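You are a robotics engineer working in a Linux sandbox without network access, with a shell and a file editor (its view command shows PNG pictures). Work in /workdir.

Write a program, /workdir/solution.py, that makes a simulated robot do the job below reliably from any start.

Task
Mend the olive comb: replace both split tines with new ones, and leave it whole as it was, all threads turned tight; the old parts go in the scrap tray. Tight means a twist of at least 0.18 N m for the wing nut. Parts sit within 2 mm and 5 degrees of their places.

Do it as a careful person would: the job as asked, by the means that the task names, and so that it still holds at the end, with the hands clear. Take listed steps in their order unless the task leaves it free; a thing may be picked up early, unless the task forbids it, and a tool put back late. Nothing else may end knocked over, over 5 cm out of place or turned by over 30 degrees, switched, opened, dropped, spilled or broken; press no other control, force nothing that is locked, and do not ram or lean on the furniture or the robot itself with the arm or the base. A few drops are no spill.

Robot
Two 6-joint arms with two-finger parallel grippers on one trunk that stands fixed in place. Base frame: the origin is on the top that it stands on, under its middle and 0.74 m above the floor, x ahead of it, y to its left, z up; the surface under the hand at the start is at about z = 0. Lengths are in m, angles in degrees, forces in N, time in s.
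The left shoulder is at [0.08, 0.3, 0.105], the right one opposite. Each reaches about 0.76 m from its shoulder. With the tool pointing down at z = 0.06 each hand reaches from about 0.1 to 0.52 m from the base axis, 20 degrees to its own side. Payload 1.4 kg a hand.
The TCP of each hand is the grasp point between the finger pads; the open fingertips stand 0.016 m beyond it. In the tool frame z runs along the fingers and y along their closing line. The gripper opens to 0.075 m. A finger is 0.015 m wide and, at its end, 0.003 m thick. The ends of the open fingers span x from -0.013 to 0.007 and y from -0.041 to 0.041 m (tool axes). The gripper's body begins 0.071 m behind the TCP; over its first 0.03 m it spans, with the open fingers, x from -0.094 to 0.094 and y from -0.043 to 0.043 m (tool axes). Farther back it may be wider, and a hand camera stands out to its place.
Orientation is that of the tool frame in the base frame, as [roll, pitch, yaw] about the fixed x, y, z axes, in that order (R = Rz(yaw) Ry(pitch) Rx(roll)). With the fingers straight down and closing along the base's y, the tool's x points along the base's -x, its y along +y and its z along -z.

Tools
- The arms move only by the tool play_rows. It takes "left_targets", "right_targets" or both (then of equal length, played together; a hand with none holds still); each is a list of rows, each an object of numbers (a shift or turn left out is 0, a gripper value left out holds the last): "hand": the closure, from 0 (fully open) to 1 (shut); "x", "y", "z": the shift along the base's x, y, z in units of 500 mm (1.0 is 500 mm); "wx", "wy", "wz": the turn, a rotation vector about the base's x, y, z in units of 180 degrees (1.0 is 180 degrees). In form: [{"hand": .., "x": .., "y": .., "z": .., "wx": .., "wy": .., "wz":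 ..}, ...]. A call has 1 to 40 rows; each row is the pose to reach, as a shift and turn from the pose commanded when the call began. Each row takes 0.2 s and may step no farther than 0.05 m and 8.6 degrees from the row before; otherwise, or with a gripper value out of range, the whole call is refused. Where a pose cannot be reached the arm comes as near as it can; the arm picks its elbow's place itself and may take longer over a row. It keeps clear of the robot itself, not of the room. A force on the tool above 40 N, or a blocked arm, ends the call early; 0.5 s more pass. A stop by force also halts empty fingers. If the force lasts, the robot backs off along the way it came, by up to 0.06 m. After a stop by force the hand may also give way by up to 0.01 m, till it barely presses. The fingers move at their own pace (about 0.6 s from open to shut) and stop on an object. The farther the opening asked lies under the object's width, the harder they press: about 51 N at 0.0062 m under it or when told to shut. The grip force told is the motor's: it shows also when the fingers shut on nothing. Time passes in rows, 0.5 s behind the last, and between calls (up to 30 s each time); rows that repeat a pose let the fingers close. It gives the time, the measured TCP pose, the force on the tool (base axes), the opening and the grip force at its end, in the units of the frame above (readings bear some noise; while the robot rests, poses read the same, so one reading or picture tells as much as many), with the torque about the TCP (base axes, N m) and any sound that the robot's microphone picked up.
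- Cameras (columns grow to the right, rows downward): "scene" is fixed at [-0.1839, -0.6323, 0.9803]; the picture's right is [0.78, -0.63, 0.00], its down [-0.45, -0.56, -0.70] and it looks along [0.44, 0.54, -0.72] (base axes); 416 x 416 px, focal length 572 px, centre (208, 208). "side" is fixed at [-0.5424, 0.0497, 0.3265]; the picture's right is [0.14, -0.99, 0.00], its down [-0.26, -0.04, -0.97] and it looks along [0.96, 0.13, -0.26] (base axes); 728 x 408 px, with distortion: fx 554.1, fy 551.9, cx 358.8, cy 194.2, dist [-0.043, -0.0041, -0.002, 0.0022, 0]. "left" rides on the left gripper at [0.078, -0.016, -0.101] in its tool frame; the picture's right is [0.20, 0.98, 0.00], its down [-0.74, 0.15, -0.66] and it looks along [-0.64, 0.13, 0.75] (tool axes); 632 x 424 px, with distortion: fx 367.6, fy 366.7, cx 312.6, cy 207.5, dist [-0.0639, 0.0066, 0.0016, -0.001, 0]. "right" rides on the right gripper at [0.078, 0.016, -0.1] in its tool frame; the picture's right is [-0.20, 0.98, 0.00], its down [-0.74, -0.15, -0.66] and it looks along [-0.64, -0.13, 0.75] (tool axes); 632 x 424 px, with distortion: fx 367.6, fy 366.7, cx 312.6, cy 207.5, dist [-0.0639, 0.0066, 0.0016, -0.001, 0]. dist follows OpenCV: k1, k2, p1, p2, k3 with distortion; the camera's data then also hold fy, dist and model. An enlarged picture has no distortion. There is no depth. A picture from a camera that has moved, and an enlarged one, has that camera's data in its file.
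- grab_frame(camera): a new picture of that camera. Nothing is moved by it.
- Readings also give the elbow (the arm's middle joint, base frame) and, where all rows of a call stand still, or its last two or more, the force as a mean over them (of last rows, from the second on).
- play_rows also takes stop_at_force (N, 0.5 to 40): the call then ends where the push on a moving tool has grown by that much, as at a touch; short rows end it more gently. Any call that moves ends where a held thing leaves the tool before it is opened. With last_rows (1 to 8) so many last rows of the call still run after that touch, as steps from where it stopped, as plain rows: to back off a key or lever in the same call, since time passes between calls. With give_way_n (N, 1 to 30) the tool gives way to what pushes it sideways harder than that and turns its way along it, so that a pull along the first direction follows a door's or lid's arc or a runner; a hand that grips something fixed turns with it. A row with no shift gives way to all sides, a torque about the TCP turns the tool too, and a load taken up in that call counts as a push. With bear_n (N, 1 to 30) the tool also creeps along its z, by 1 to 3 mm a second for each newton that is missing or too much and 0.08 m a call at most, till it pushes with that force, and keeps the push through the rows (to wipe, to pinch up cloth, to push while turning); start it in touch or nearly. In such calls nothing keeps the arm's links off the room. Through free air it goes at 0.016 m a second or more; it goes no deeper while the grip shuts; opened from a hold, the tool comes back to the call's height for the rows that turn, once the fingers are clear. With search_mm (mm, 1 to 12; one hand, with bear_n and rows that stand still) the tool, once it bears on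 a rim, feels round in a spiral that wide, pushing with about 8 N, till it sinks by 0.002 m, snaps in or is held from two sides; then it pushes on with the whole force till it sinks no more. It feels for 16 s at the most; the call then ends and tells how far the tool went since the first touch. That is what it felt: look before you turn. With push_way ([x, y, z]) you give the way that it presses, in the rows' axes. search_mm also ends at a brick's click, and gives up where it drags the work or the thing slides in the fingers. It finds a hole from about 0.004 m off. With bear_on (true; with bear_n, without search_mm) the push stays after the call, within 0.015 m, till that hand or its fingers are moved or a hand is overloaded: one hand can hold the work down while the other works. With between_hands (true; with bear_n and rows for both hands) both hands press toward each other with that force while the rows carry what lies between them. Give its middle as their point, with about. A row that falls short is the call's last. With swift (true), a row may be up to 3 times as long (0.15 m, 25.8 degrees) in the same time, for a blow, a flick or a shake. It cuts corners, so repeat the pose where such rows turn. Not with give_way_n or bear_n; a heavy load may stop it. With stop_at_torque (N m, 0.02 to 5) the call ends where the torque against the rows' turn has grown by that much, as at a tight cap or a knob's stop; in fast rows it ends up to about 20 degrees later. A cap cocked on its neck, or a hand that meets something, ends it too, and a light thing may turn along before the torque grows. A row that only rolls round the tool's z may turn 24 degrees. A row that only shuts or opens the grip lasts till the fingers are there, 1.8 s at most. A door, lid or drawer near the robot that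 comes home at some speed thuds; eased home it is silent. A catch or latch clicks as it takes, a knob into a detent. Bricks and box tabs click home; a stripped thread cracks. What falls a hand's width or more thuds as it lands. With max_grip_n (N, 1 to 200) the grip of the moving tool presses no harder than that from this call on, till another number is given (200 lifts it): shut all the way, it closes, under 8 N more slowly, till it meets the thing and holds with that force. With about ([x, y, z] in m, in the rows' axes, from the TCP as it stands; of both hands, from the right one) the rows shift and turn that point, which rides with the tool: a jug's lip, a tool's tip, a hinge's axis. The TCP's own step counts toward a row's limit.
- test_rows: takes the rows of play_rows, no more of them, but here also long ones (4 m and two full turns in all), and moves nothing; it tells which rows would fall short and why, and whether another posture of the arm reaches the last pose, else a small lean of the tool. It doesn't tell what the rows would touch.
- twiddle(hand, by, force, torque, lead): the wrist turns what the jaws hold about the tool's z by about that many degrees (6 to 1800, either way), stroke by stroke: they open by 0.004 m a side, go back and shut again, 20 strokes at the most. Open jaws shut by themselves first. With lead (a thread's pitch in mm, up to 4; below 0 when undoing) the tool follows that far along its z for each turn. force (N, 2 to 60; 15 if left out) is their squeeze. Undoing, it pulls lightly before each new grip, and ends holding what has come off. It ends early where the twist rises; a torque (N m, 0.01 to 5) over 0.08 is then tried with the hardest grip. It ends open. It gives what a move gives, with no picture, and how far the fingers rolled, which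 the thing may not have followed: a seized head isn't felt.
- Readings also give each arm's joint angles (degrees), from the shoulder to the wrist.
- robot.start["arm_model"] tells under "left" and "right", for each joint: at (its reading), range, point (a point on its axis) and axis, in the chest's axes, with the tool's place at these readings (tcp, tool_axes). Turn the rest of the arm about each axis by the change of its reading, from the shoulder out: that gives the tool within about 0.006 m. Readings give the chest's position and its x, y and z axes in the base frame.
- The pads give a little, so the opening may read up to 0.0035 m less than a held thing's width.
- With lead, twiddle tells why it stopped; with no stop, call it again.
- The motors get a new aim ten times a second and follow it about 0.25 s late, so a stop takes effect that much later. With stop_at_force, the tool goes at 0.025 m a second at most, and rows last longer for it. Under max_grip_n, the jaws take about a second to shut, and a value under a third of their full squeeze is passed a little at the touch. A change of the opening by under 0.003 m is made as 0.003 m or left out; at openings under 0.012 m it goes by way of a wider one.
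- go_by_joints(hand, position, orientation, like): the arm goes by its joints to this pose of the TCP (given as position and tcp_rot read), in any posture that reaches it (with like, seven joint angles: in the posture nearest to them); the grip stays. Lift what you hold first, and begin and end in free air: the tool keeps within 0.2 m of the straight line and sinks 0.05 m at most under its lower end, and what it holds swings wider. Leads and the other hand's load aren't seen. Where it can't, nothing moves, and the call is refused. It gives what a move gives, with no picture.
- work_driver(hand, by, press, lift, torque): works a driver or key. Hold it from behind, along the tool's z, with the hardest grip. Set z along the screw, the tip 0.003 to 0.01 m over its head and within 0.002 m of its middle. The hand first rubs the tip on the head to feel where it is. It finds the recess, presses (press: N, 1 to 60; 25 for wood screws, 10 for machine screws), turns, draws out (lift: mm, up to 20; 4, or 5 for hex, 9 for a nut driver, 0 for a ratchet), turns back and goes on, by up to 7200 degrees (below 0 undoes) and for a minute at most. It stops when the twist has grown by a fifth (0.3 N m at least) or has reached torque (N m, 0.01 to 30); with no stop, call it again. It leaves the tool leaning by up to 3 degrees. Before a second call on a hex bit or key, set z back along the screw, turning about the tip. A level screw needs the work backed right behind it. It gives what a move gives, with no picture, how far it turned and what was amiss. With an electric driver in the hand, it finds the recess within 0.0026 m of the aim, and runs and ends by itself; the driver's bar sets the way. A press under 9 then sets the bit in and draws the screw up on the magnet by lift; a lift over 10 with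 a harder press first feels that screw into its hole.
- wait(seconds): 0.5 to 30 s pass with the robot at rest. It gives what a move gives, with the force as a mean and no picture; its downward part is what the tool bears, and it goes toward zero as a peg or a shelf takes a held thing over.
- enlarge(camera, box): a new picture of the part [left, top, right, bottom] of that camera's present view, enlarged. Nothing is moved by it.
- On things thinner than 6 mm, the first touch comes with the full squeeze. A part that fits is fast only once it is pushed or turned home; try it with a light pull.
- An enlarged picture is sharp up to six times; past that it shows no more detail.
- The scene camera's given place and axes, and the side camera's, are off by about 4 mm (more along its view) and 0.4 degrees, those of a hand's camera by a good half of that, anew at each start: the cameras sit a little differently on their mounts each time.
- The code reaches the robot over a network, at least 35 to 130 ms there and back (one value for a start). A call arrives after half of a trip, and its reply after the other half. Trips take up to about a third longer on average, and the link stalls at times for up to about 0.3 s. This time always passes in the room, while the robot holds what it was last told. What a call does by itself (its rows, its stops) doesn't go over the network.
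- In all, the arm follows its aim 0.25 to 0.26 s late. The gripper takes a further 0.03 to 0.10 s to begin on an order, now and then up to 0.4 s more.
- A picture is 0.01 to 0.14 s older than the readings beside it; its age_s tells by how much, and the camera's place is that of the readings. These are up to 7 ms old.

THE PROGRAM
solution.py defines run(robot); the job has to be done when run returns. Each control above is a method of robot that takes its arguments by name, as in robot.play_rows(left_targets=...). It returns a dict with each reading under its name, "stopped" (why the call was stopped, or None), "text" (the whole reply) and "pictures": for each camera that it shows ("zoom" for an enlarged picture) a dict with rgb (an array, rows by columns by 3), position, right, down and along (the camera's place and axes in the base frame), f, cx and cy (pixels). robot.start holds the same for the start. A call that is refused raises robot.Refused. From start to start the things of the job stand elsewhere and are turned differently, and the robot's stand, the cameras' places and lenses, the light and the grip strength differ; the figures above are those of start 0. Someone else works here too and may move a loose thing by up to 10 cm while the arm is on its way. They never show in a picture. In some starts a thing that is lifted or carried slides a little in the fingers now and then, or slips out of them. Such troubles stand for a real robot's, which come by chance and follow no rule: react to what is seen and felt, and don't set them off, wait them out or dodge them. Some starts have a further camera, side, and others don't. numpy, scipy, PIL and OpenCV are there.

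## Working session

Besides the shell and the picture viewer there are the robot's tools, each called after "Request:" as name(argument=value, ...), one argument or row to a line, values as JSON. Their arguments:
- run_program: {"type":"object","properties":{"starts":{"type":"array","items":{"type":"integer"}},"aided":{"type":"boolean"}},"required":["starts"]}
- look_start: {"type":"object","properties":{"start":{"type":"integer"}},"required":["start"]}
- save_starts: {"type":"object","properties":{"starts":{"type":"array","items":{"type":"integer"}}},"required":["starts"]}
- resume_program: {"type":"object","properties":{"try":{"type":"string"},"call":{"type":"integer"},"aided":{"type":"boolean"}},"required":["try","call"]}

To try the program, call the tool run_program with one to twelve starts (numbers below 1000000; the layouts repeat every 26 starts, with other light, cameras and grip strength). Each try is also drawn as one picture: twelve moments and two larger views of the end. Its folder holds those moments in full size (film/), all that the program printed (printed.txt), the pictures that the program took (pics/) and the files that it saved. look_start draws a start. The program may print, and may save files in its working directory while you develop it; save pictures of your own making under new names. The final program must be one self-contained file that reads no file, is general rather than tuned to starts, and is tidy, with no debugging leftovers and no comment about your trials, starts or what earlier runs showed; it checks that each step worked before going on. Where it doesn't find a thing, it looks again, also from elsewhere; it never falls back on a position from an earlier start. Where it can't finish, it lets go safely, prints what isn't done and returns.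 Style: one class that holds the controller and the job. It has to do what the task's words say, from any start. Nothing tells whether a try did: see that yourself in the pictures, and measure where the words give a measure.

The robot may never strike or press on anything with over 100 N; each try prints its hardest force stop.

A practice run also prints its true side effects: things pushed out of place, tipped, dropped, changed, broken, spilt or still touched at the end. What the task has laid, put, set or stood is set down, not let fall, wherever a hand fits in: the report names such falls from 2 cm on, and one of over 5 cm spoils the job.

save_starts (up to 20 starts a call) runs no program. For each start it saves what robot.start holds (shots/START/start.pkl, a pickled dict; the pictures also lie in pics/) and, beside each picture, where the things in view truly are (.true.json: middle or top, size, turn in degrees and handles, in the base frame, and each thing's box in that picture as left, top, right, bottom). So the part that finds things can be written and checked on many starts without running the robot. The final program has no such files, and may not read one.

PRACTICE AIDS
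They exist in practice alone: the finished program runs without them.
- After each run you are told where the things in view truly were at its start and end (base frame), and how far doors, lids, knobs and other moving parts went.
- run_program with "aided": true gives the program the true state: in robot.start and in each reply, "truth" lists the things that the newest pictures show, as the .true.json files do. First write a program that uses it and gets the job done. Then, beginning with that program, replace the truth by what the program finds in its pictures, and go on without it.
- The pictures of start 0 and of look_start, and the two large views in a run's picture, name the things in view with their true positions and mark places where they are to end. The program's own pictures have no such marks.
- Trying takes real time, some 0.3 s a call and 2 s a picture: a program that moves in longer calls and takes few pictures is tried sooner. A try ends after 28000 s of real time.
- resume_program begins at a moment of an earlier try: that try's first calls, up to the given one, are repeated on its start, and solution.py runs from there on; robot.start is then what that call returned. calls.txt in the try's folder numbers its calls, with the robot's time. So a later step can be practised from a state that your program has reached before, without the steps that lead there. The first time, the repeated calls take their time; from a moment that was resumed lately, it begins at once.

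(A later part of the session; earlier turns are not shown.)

```bash
cd /workdir && ls && ls dev && cat dev/kin.py && cat dev/mot.py
```

```text
an1.py
an2.py
calib.py
dev
fp.pkl
lay.py
meas.pkl
meas.py
mont.py
pics
runs
shots
solution.py
start0
t.py
use.py
v
vl.py
e2.py
e3.py
e4.py
kin.py
mot.py
shapes.py
vis.py
import numpy as np, cv2, pickle, time
from scipy.spatial.transform import Rotation as Ro
np.set_printoptions(precision=4,suppress=True,linewidth=200)
D=np.pi/180
def rot(v): return Ro.from_rotvec(v).as_matrix()
def rvec(R): return Ro.from_matrix(R).as_rotvec()
def Rx(a): c,s=np.cos(a),np.sin(a); return np.array([[1,0,0],[0,c,-s],[0,s,c]])
def Ry(a): c,s=np.cos(a),np.sin(a); return np.array([[c,0,s],[0,1,0],[-s,0,c]])
def Rz(a): c,s=np.cos(a),np.sin(a); return np.array([[c,-s,0],[s,c,0],[0,0,1]])
def pose(R=None,p=None):
    T=np.eye(4)
    if R is not None: T[:3,:3]=R
    if p is not None: T[:3,3]=p
    return T
def inv(T): return pose(T[:3,:3].T,-T[:3,:3].T@T[:3,3])
def app(T,P): return np.asarray(P)@T[:3,:3].T+T[:3,3]
def wrap(a): return (a+np.pi)%(2*np.pi)-np.pi
DOWN=np.diag([-1.,1,-1])
SIDE={'left':1,'right':-1}
# q: yaw (about +z), shoulder, elbow, wrist pitch, wrist swing, roll  (radians, same sense for both arms)
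LO=np.array([-148,-88,2,-88,-88,-118])*D; HI=np.array([148,118,175,88,88,118])*D
L1=0.264; L2=np.hypot(.245,.06); A2=np.arctan2(.06,.245)
def q_of(h,a):
    s=SIDE[h]; a=np.array(a)
    return np.array([-s*a[0],a[1],a[3],a[4],s*(a[5]-90),-s*a[6]])*D
def frames(h,q):
    T=pose(Rz(q[0]),[.06,.3*SIDE[h],.105]); F=[T]
    T=T@pose(Ry(q[1]),[.02,0,0]); F.append(T)
    T=T@pose(Ry(q[2]-np.pi/2),[0,0,L1]); F.append(T)
    T=T@pose(Ry(q[3]),[.245,0,.06]); F.append(T)
    T=T@pose(Rz(q[4]),[.074,0,0]); F.append(T)
    T=T@pose(Rx(q[5])); F.append(T)
    F.append(T@pose(Ry(np.pi/2),[.1663,0,-.044]))
    return F
def fk(h,q): return frames(h,q)[-1]
def ik(h,T,check=True):
    R=T[:3,:3]; W=T[:3,3]-.1663*R[:,2]-.044*R[:,0]-[.06,.3*SIDE[h],.105]
    q0=np.arctan2(W[1],W[0]); M=Rz(q0).T@R@Ry(np.pi/2).T
    pitch=np.arctan2(-M[2,0],M[0,0]); q4=np.arcsin(np.clip(M[1,0],-1,1)); q5=np.arctan2(-M[1,2],M[1,1])
    r=np.hypot(W[0],W[1])-.02-.074*np.cos(pitch); z=W[2]+.074*np.sin(pitch)
    d=np.hypot(r,z); c=(d*d-L1*L1-L2*L2)/(2*L1*L2)
    if abs(c)>1: return None
    b=np.arccos(c); q1=np.arctan2(r,z)-np.arctan2(L2*np.sin(b),L1+L2*c)
    q2=b+A2; q=np.array([q0,q1,q2,wrap(pitch-q1-q2+np.pi/2),q4,q5])
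    if check and (np.any(q<LO) or np.any(q>HI)): return None
    return q
def read_pose(r,h): return pose(Ro.from_euler('xyz',r[h+'_tcp_rot'],degrees=True).as_matrix(),r[h+'_position'])
def down(p,yaw=0,tilt=0): return pose(Rz(yaw*D)@Ry(-tilt*D)@DOWN,p)
def cam_pose(p):
    R=np.array([p['right'],p['down'],p['along']]).T; u,_,v=np.linalg.svd(R); return pose(u@v,p['position'])
class Bot:
    def __init__(s,robot):
        s.r=robot; s.st=robot.start; s.log=[]; s.n=0
        s.cmd={h:read_pose(s.st,h) for h in SIDE}; s.truth=s.st.get('truth')
    def take(s,r):
        if 'left_position' in r: s.st=r
        if 'truth' in r: s.truth=r['truth']
        return r
    def T(s,h): return read_pose(s.st,h)
    def gbj(s,h,T):
        r=s.take(s.r.go_by_joints(hand=h,position=T[:3,3].tolist(),orientation=Ro.from_matrix(T[:3,:3]).as_euler('xyz',degrees=True).tolist())); s.cmd[h]=T.copy(); return r
    def path(s,A,B,step=.03,ang=7):
        v=rvec(B[:3,:3]@A[:3,:3].T); n=int(max(1,np.ceil(np.linalg.norm(B[:3,3]-A[:3,3])/step),np.ceil(np.linalg.norm(v)/D/ang)))
        return [pose(rot(v*k/n)@A[:3,:3],A[:3,3]+(B[:3,3]-A[:3,3])*k/n) for k in range(1,n+1)]
    def play(s,h,Ts,hand=None,**k):
        r=None
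        for i in range(0,len(Ts),40):
            rows=[]; C=s.cmd[h]
            for T in Ts[i:i+40]:
                d=(T[:3,3]-C[:3,3])/.5; w=rvec(T[:3,:3]@C[:3,:3].T)/np.pi
                row=dict(zip(['x','y','z','wx','wy','wz'],map(float,[*d,*w])))
                if hand is not None: row['hand']=float(hand)
                rows.append(row)
            r=s.take(s.r.play_rows(**{h+'_targets':rows},**k)); s.cmd[h]=T.copy()
            ex=[l for l in r['text'].split('\n') if not l.startswith(('left_','right_','chest','time_s','stops so far')) and 'allow a turn' not in l]
            if ex or r['stopped']: print('   !',r['stopped'],ex)
            if r['stopped']: break
        return r
    def go(s,h,T,hand=None,step=.03,ang=7,**k): return s.play(h,s.path(s.cmd[h],T,step,ang),hand,**k)
    def grip(s,h,w,**k): return s.play(h,[s.cmd[h]],hand=1-w/.075,**k)
    def pic(s,cam,tag,box=None):
        r=s.take(s.r.grab_frame(camera=cam) if box is None else s.r.enlarge(camera=cam,box=[int(b) for b in box]))
        p=r['pictures'][cam if box is None else 'zoom']
        s.log.append(dict(tag=tag,cam=cam,pic=p,st={k:v for k,v in s.st.items() if k not in('pictures','text','arm_model')},cmd={h:s.cmd[h].copy() for h in SIDE},truth=s.truth))
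        return p
    def look(s,cam,tag,P,half):
        p=s.st['pictures'][cam] if cam in s.st.get('pictures',{}) else s.r.start['pictures'][cam]
        C=cam_pose(p)
        if cam in SIDE: C=s.T(cam)@inv(read_pose(s.r.start,cam))@cam_pose(s.r.start['pictures'][cam])
        x=app(inv(C),P); u=x[:2]/x[2]*p['f']+[p['cx'],p['cy']]; w=half/x[2]*p['f']
        H,W=p['rgb'].shape[:2]; hw=np.array([w*W/H,w]); u=np.clip(u,hw,[W-hw[0],H-hw[1]])
        return s.pic(cam,tag,[*(u-hw),*(u+hw)])
    def show(s,h,tag=''):
        st=s.st; E=s.T(h); C=s.cmd[h]
        print(tag,'t',st['time_s'],'p',E[:3,3],'err',((E[:3,3]-C[:3,3])*1000).round(1),(rvec(E[:3,:3]@C[:3,:3].T)/D).round(1),'F',st[h+'_ft_force'],'M',st[h+'_ft_torque'],'w',st[h+'_gripper_width'],st[h+'_grasp_force'])
    def save(s): pickle.dump(s.log,open('log.pkl','wb'))
```

```bash
cd /workdir && cat dev/vis.py && cat dev/shapes.py
```

```text
from scipy import ndimage
MM=1e-3
TABLE,WOOD,GREEN,ORANGE,WHITE,BRASS,STEEL,HOLE,BROWN,FINGER,BLIND=range(11)
TINT=np.array([[0,0],[.17,-.36],[-.75,-.35],[.62,-1.2],[-.05,-.02],[.15,-.85],[-.1,.12],[0,0],[.32,-.2],[-.03,.08],[0,0]])
def ring(r,z,x=0,n=32):
    a=np.arange(n)*2*np.pi/n; r=r*(1+1.64/n**2*2)
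    return np.c_[x+r*np.cos(a),r*np.sin(a),np.full(n,z)]
def rect(x0,x1,y0,y1,z): return np.array([[x0,y0,z],[x1,y0,z],[x1,y1,z],[x0,y1,z]],float)
def loft(A,B,mat):
    A=np.asarray(A,float)*MM;B=np.asarray(B,float)*MM; n=len(A); i=np.arange(n); j=(i+1)%n
    mid=(A.mean(0)+B.mean(0))/2
    N=np.vstack([np.cross(B[j]-A[i],B[i]-A[j]),np.cross(A[n//3]-A[0],A[-(n//3)]-A[0]),np.cross(B[n//3]-B[0],B[-(n//3)]-B[0])])
    N/=np.linalg.norm(N,axis=1)[:,None]; Q=np.vstack([(A+B+A[j]+B[j])/4,A[0],B[0]])
    N*=np.sign(((Q-mid)*N).sum(1))[:,None]
    return dict(N=N,d=(N*Q).sum(1),a=np.vstack([A,B,A]),b=np.vstack([A[j],B[j],B]),f=np.r_[i,i,i],g=np.r_[i*0+n,i*0+n+1,(i-1)%n],mat=mat,mid=mid,rad=np.linalg.norm(np.vstack([A,B])-mid,axis=1).max())
def box(x0,x1,y0,y1,z0,z1,mat): return loft(rect(x0,x1,y0,y1,z0),rect(x0,x1,y0,y1,z1),mat)
def lathe(prof,mat,x=0,order=(0,1,2),shift=(0,0,0)):
    o=list(order)
    return [loft(ring(r0,z0,x)[:,o]+shift,ring(r1,z1,x)[:,o]+shift,mat) for (r0,z0),(r1,z1) in zip(prof,prof[1:]) if z1>z0]
def cast(parts,rays):
    t=np.full(len(rays),np.inf); mat=np.zeros(len(rays),int); nor=np.zeros((len(rays),3))
    for solids,T in parts:
        o=-T[:3,:3].T@T[:3,3]; R=rays@T[:3,:3]
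        for s in solids:
            c=s['mid']-o; k=np.flatnonzero((R@c)**2>c@c-s['rad']**2)
            if not len(k): continue
            den=R[k]@s['N'].T; den[den==0]=1e-12; u=(s['d']-s['N']@o)/den
            ent=np.where(den<0,u,-np.inf); f=ent.argmax(1); t0=ent.max(1)
            ok=(t0<np.where(den>0,u,np.inf).min(1))&(t0>0)&(t0<t[k]); k=k[ok]
            t[k]=t0[ok]; mat[k]=s['mat']; nor[k]=s['N'][f[ok]]@T[:3,:3].T
    return t,mat,nor
def expm(x): return pose(rot(x[3:]),x[:3])
def logm(T): return np.r_[T[:3,3],rvec(T[:3,:3])]
def skew(p): return np.cross(np.eye(3),p)
def adj(T):
    R=T[:3,:3]; return np.block([[R,skew(T[:3,3])@R],[np.zeros((3,3)),R]])
def spread(T,*sig):
    """covariance of a small motion given in frame T (mm, degrees)"""
    s=np.r_[np.broadcast_to(sig[0],3)*MM,np.broadcast_to(sig[1],3)*D]; A=adj(T)
    return A@np.diag(s**2)@A.T
class View:
    def __init__(s,pic,white=None):
        rgb=pic['rgb']; s.f=pic['f']; s.c=np.array([pic['cx'],pic['cy']])-.5
        if 'dist' in pic:
            K=np.array([[s.f,0,s.c[0]],[0,pic['fy'],s.c[1]],[0,0,1]]); K2=K.copy(); K2[1,1]=s.f
            rgb=cv2.undistort(rgb,K,np.array(pic['dist'],float),None,K2)
        s.rgb=rgb; s.C=cam_pose(pic); s.size=np.array(rgb.shape[1::-1])
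        s.img=rgb.astype(np.float32)
        L=np.log(cv2.GaussianBlur(s.img,(0,0),.7)+12)
        s.feat=np.dstack([L[...,0]-L[...,1],L[...,2]-L[...,1],np.log(cv2.GaussianBlur(s.img,(0,0),.7).mean(2)+25)])
        if white is None:
            ab=s.feat[::4,::4].reshape(-1,3); ab=ab[(ab[:,2]>4.3)&(np.abs(ab[:,0]-.1)<.3)&(np.abs(ab[:,1]+.1)<.3)]
            white=np.median(ab[:,:2],0) if len(ab)>50 else np.zeros(2)
        s.white=white; s.feat[...,:2]-=white
    def px(s,X): return X[...,:2]/np.maximum(X[...,2:],1e-3)*s.f+s.c
    def ray(s,u):
        r=np.concatenate([(u-s.c)/s.f,np.ones(u.shape[:-1]+(1,))],-1); return r/np.linalg.norm(r,axis=-1,keepdims=True)
    def at(s,img,u):
        u=u.astype(np.float32); return cv2.remap(img,u[...,0],u[...,1],cv2.INTER_LINEAR,borderMode=cv2.BORDER_REPLICATE)
def outline(v,solids,T,others=(),gap=5,side=2.,margin=4):
    o=-T[:3,:3].T@T[:3,3]; P=[];E=[];S=[]
    for n,s in enumerate(solids):
        fr=s['N']@o>s['d']; f,g=s['f'],s['g']
        k=np.flatnonzero((fr[f]!=fr[g])|(fr[f]&((s['N'][f]*s['N'][g]).sum(1)<.75)))
        if not len(k): continue
        a,b=s['a'][k],s['b'][k]
        cum=np.r_[0,np.cumsum(np.linalg.norm(b-a,axis=1)*v.f/max(np.linalg.norm(s['mid']-o),.05))]
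        w=np.arange(gap/2,cum[-1],gap); e=np.searchsorted(cum,w)-1; w=(w-cum[e])/(cum[e+1]-cum[e])
        P.append(a[e]+w[:,None]*(b-a)[e]); E.append((b-a)[e]); S.append(np.c_[e*0+n,k[e],w])
    P=np.vstack(P);E=np.vstack(E);S=np.vstack(S); E/=np.linalg.norm(E,axis=1)[:,None]
    X=app(T,P); u=v.px(X); t=v.px(X+1e-4*E@T[:3,:3].T)-u; ln=np.linalg.norm(t,axis=1)
    k=(X[:,2]>.02)&(u>margin).all(1)&(u<v.size-margin).all(1)&(ln*X[:,2]/v.f>.3e-4)
    P,X,u,t,S=P[k],X[k],u[k],t[k]/ln[k,None],S[k]; n=np.c_[t[:,1],-t[:,0]]
    parts=[(solids,T),*others]; m=len(P)
    d,mat,nor=cast(parts,v.ray(np.vstack([u-side*n,u+side*n,u]))); r=np.linalg.norm(X,axis=1)
    A,B=mat[:m],mat[m:2*m]
    k=(d[2*m:]>r-1*MM)&((A!=B)|((nor[:m]*nor[m:2*m]).sum(1)<.6))&(A!=BLIND)&(B!=BLIND)
    own=np.array([s['mat'] for s in solids])[S[:,0].astype(int)]; k&=(A==own)|(B==own)
    return dict(P=P[k],u=u[k],n=n[k],A=A[k],B=B[k],S=S[k],own=own[k],rng=r[k])
def jac(v,T,o):
    X=app(T,o['P']); g=np.c_[o['n'],-(o['n']*X[:,:2]).sum(1)/X[:,2]]*v.f/X[:,2:]@T[:3,:3]
    return np.c_[g,np.cross(o['P'],g)]
def edge_scores(v,o,reach):
    step=max(.5,reach/16); s=np.arange(-reach,reach+1e-6,step); w=max(1.,step*1.2)
    u=o['u'][:,None]+s[None,:,None]*o['n'][:,None]; n=o['n'][:,None]; t=n[...,::-1]*[1,-1]
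    side=lambda k:sum(v.at(v.feat,u+k*n+j*t) for j in(-1.2,0,1.2))/3
    g=side(w)-side(-w)
    want=TINT[o['B']]-TINT[o['A']]; size=np.linalg.norm(want,axis=1); tinted=(size>.2)&(o['A']!=HOLE)&(o['B']!=HOLE)
    want=want/np.maximum(size,1e-6)[:,None]
    wide=side(w+1.2)-side(-w-1.2); agree=(wide[...,:2]*want[:,None]).sum(2)/np.maximum(size,.2)[:,None]
    mag=np.sqrt((g[...,:2]**2).sum(2)*.5+g[...,2]**2)
    gate=np.where(tinted[:,None],np.clip(agree*3.,0.03,1),.5)
    sign=(o['A']==HOLE)*1.-(o['B']==HOLE)+(o['A']==FINGER)-(o['B']==FINGER)
    gate=np.where((sign[:,None]*g[...,2]<0)&~tinted[:,None],.05,gate)
    peak=np.zeros_like(mag,bool); peak[:,1:-1]=(mag[:,1:-1]>mag[:,:-2])&(mag[:,1:-1]>=mag[:,2:])
    score=peak*gate*mag**2/(mag**2+.08**2)*(.6+.4*np.minimum(mag/.4,1))
    k=np.argsort(-score,1)[:,:4]; i=np.arange(len(k))[:,None]; score=score[i,k]; pos=s[k]
    # place each edge where the plain picture is half-way between its two sides
    q=np.linspace(-2,2,9)*w; p=(pos[...,None]+q).reshape(len(k),-1); u=o['u'][:,None]+p[...,None]*n
    c=sum(v.at(v.img,u+j*t) for j in(-1.2,0,1.2)).reshape(len(k),4,9,3)
    dc=np.diff(c,axis=2); m=np.maximum((dc*dc[:,:,2:6].sum(2,keepdims=True)).sum(3),0)**2+1e-9
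    return pos+(m*(q[1:]+q[:-1])/2).sum(2)/m.sum(2),score
def assign(pos,score,pred,sig):
    e=pos-pred[:,None]; w=score*np.exp(-.5*(e/sig)**2); tot=w.sum(1)
    return (w*e).sum(1)/(tot+1e-9),tot/(tot+.15)
def fit(v,solids,T0,cov,others=(),reaches=(12,5,3),T=None,gap=5,keep=None):
    T=T0.copy() if T is None else T; info=np.linalg.inv(cov)
    for reach in reaches:
        o=outline(v,solids,T,others,gap,side=min(max(1.5,reach/4),3))
        if len(o['P'])<12: return T,cov,0,None
        pos,score=edge_scores(v,o,reach); J=jac(v,T,o); x=np.zeros(6); x0=logm(inv(T0)@T)
        for sig in np.geomspace(reach*.6,max(.6,reach*.12),10):
            e,w=assign(pos,score,J@x,sig); w=w/(1.5*sig)**2/4
            H=J.T@(J*w[:,None])+info; x+=np.linalg.solve(H,J.T@(w*e)-info@(x+x0))
        T=T@expm(x)
    e,w=assign(pos,score,J@x,.8); o.update(e=e,w=w,J=J,shift=J@x)
    return T,np.linalg.inv(H),w.mean(),o
def tint_maps(v,blur):
    ab=v.feat[...,:2]; maps=np.zeros((len(TINT),)+ab.shape[:2],np.float32)
    size=np.linalg.norm(ab,axis=2)+1e-6
    for m,tol in((WOOD,.3),(GREEN,.65),(ORANGE,.22),(BRASS,.3),(BROWN,.35)):
        r=np.linalg.norm(TINT[m]); ang=np.arccos(np.clip(ab@TINT[m]/r/size,-1,1)); k=size/r
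        maps[m]=np.exp(-.5*(ang/tol)**2)*np.clip((k-(.15 if m==GREEN else .4))/.25,0,1)*(np.clip((2.3-k)/.6,0,1) if m in(WOOD,BROWN) else 1)
        maps[m]=cv2.GaussianBlur(maps[m],(0,0),blur)
    return maps
def search(v,solids,T0,cov,others=(),n=2500,off=4.,seed=0):
    rng=np.random.default_rng(seed); T=T0; info=np.linalg.inv(cov); x=np.zeros(6); C=cov
    for blur,count in((1.5*off,n),(off,n//3),(off/2,n//3),(off/2,n//5)):
        maps=tint_maps(v,blur) ; o=outline(v,solids,T,others,gap=9,side=off/2,margin=-60 if count==n else 0)
        k=o['A']!=o['B']
        if k.sum()<8: break
        P,A,B=o['P'][k],o['A'][k],o['B'][k]; nn=o['n'][k]*off*1.2
        xs=rng.multivariate_normal(x,C,count); xs[0]=x
        Rs=T0[:3,:3]@Ro.from_rotvec(xs[:,3:]).as_matrix(); ts=app(T0,xs[:,:3])
        u=v.px(np.einsum('kij,nj->kni',Rs,P)+ts[:,None]); hit=0
        for sg in(-1,1):
            q=np.rint(u+sg*nn).astype(int); ins=((q>=0)&(q<v.size)).all(2); q=np.clip(q,0,v.size-1)
            hit=hit+sg*ins*(maps[B,q[...,1],q[...,0]]-maps[A,q[...,1],q[...,0]])
        val=hit.sum(1)-.01*len(P)**.5*np.einsum('ki,ij,kj->k',xs,info,xs)
        top=xs[np.argsort(-val)[:12]]; x=top[0]; C=np.cov(top.T)*.25+C*.06; T=T0@expm(x)
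    return T
def draw(v,o,scale=1):
    im=cv2.resize(v.rgb[...,::-1].copy(),None,fx=scale,fy=scale)
    if o is not None:
        for u,n,sh,w in zip(o['u'],o['n'],o['shift'],o['w']):
            p=((u+n*sh+.5)*scale-.5)*16; cv2.circle(im,(int(p[0]),int(p[1])),14,(255,255,0) if w>.4 else (255,0,255),-1,cv2.LINE_AA,4)
    return im
PAR=dict(bx0=-122,bx1=122,by=24,bz=26,bz0=0,kx=120,ky=17,kz0=30,kz1=42,tr=6,tz1=54,tr2=2.8,tz2=101,tr3=1.6,tz3=104,cr=8.5,cz0=26,cz1=30,pr=4,hr=6.6,
  nr0=8.5,nr1=6.8,nz=12,nb=4.2,wt=2,w0=20,w0z=19,w1=19,w1z=22,w2=14,w2z=22,w3z=11,w4z=2,w5=18,w5z=12,sr=3.3,sz=51,fr=11,fx=135,hz=13,hr1=11,hr2=13,hx=238,sh=4.6,ph=4.3,pz=12,pr0=3,pz1=14,sr0=4,sz0=50)
def body_s(p,holes=True):
    S=[box(p['bx0'],p['bx1'],-p['by'],p['by'],p['bz0'],p['bz'],WOOD)]
    S+=lathe([(p['fr'],p['bx1']),(p['fr'],p['fx'])],BRASS,order=(2,0,1),shift=(0,0,p['hz']))
    S+=lathe([(p['hr1'],p['fx']),(p['hr1'],p['fx']+12),(p['hr2'],175),(p['hr2'],p['hx']-8),(p['hr2']-4,p['hx'])],WOOD,order=(2,0,1),shift=(0,0,p['hz']))
    for x in(-105,105): S+=lathe([(p['sr0'],p['bz']),(p['sr0'],p['sz0']),(p['sr'],p['sz'])],STEEL,x)
    if holes:
        for x in range(-60,61,24): S+=lathe([(p['ph'],p['bz']-1),(p['ph'],p['bz']+.02)],HOLE,x)
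    return S
def bar_s(p):
    S=[box(-p['kx'],p['kx'],-p['ky'],p['ky'],p['kz0'],p['kz1'],GREEN)]
    for x in range(-60,61,24): S+=lathe([(p['hr'],41),(p['hr'],p['kz1']+.02)],HOLE,x)
    for x in(-105,105): S+=lathe([(p['sh'],41),(p['sh'],p['kz1']+.02)],HOLE,x)
    return S
def tine_s(p,x,mat):
    return lathe([(p['pr0'],p['pz']),(p['pr'],p['pz1']),(p['pr'],p['cz0']),(p['cr'],p['cz0']),(p['cr'],p['cz1']),(p['tr'],p['cz1']),(p['tr'],p['tz1']),(p['tr2'],p['tz2']),(p['tr3'],p['tz3'])],mat,x)
def nut_s(p,x=0,z=0):
    S=lathe([(p['nr0'],z),(p['nr1'],z+p['nz'])],BRASS,x)+lathe([(p['nb'],z+p['nz']-1),(p['nb'],z+p['nz']+.02)],HOLE,x)
    for s in(-1,1):
        W=np.array([(6,p['w4z']),(p['w5'],p['w5z']),(p['w0'],p['w0z']),(p['w1'],p['w1z']),(p['w2'],p['w2z']),(6,p['w3z'])],float)
        S.append(loft(*[np.c_[x+s*W[:,0],np.full(len(W),y),z+W[:,1]] for y in(-p['wt'],p['wt'])],BRASS))
    return S
def comb_s(p):
    S=body_s(p,False)+bar_s(p)
    for i,x in enumerate(range(-60,61,24)): S+=tine_s(p,x,WHITE if i in(1,4) else ORANGE)
    return S+nut_s(p,-105,p['kz1'])+nut_s(p,105,p['kz1'])
def blind_s(w):
    S=[]
    for s in(-1,1):
        y=lambda a,b:sorted((s*(w*500+a),s*(w*500+b)))
        S.append(loft(rect(-14,9,*y(-3,6),19),rect(-85,10,*y(-3,26),-62),BLIND))
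    return S+[box(-100,14,-65,65,-100,-60,BLIND)]
PAR.update(kx=119.9,ky=16.9,kz0=30.1,kz1=41.7,tz1=58.6,tr2=2.83,tz2=101.4,tr3=1.55,tz3=103.9,hr=6.8,nr0=8.7,nr1=7.5,nz=12.1,nb=4.25,wt=2.38,w0=19.7,w0z=17,w1=19,w1z=21.2,w2=12.7,w2z=21.9,w3z=9.9,w4z=0,w5=19.5,w5z=13.2,fr=12.3,hz=13.3,hr1=10.5,hr2=12,hx=238)
MOUNT={'left':pose(rot(np.array([-34.33,-27.97,74.72])*D),[.0789,-.0163,-.1011]),'right':pose(rot(np.array([-29.50,-36.25,96.81])*D),[.0779,.0161,-.1015])}
FP=dict(z0=16,a0=-2,b0=5,i0=0,o0=2,z1=8,a1=-7,b1=6,i1=0,o1=3.2,z2=-9,a2=-15,b2=6.5,i2=0,o2=6,z3=-25,a3=-27,b3=6.5,i3=.7,o3=13,z4=-45,a4=-50,b4=6.5,i4=1.5,o4=21)
def fingers_s(p,w,mat=FINGER):
    S=[]
    for s in(-1,1):
        R=[rect(p['a%d'%k],p['b%d'%k],s*(w*500+p['i%d'%k]),s*(w*500+p['o%d'%k]),p['z%d'%k]) for k in range(5)]
        S+=[loft(a,b,mat) for a,b in zip(R,R[1:])]
    return S
FP=dict(z0=15.3,a0=-3.4,b0=6.7,i0=0.03,o0=2.62,z1=13.7,a1=-5.6,b1=6.6,i1=-.09,o1=3.24,z2=-3.3,a2=-21.1,b2=6.6,i2=.25,o2=6.16,z3=-13.3,a3=-30.3,b3=7,i3=.89,o3=8,z4=-45.7,a4=-53.2,b4=6.9,i4=2.82,o4=21.65)
```

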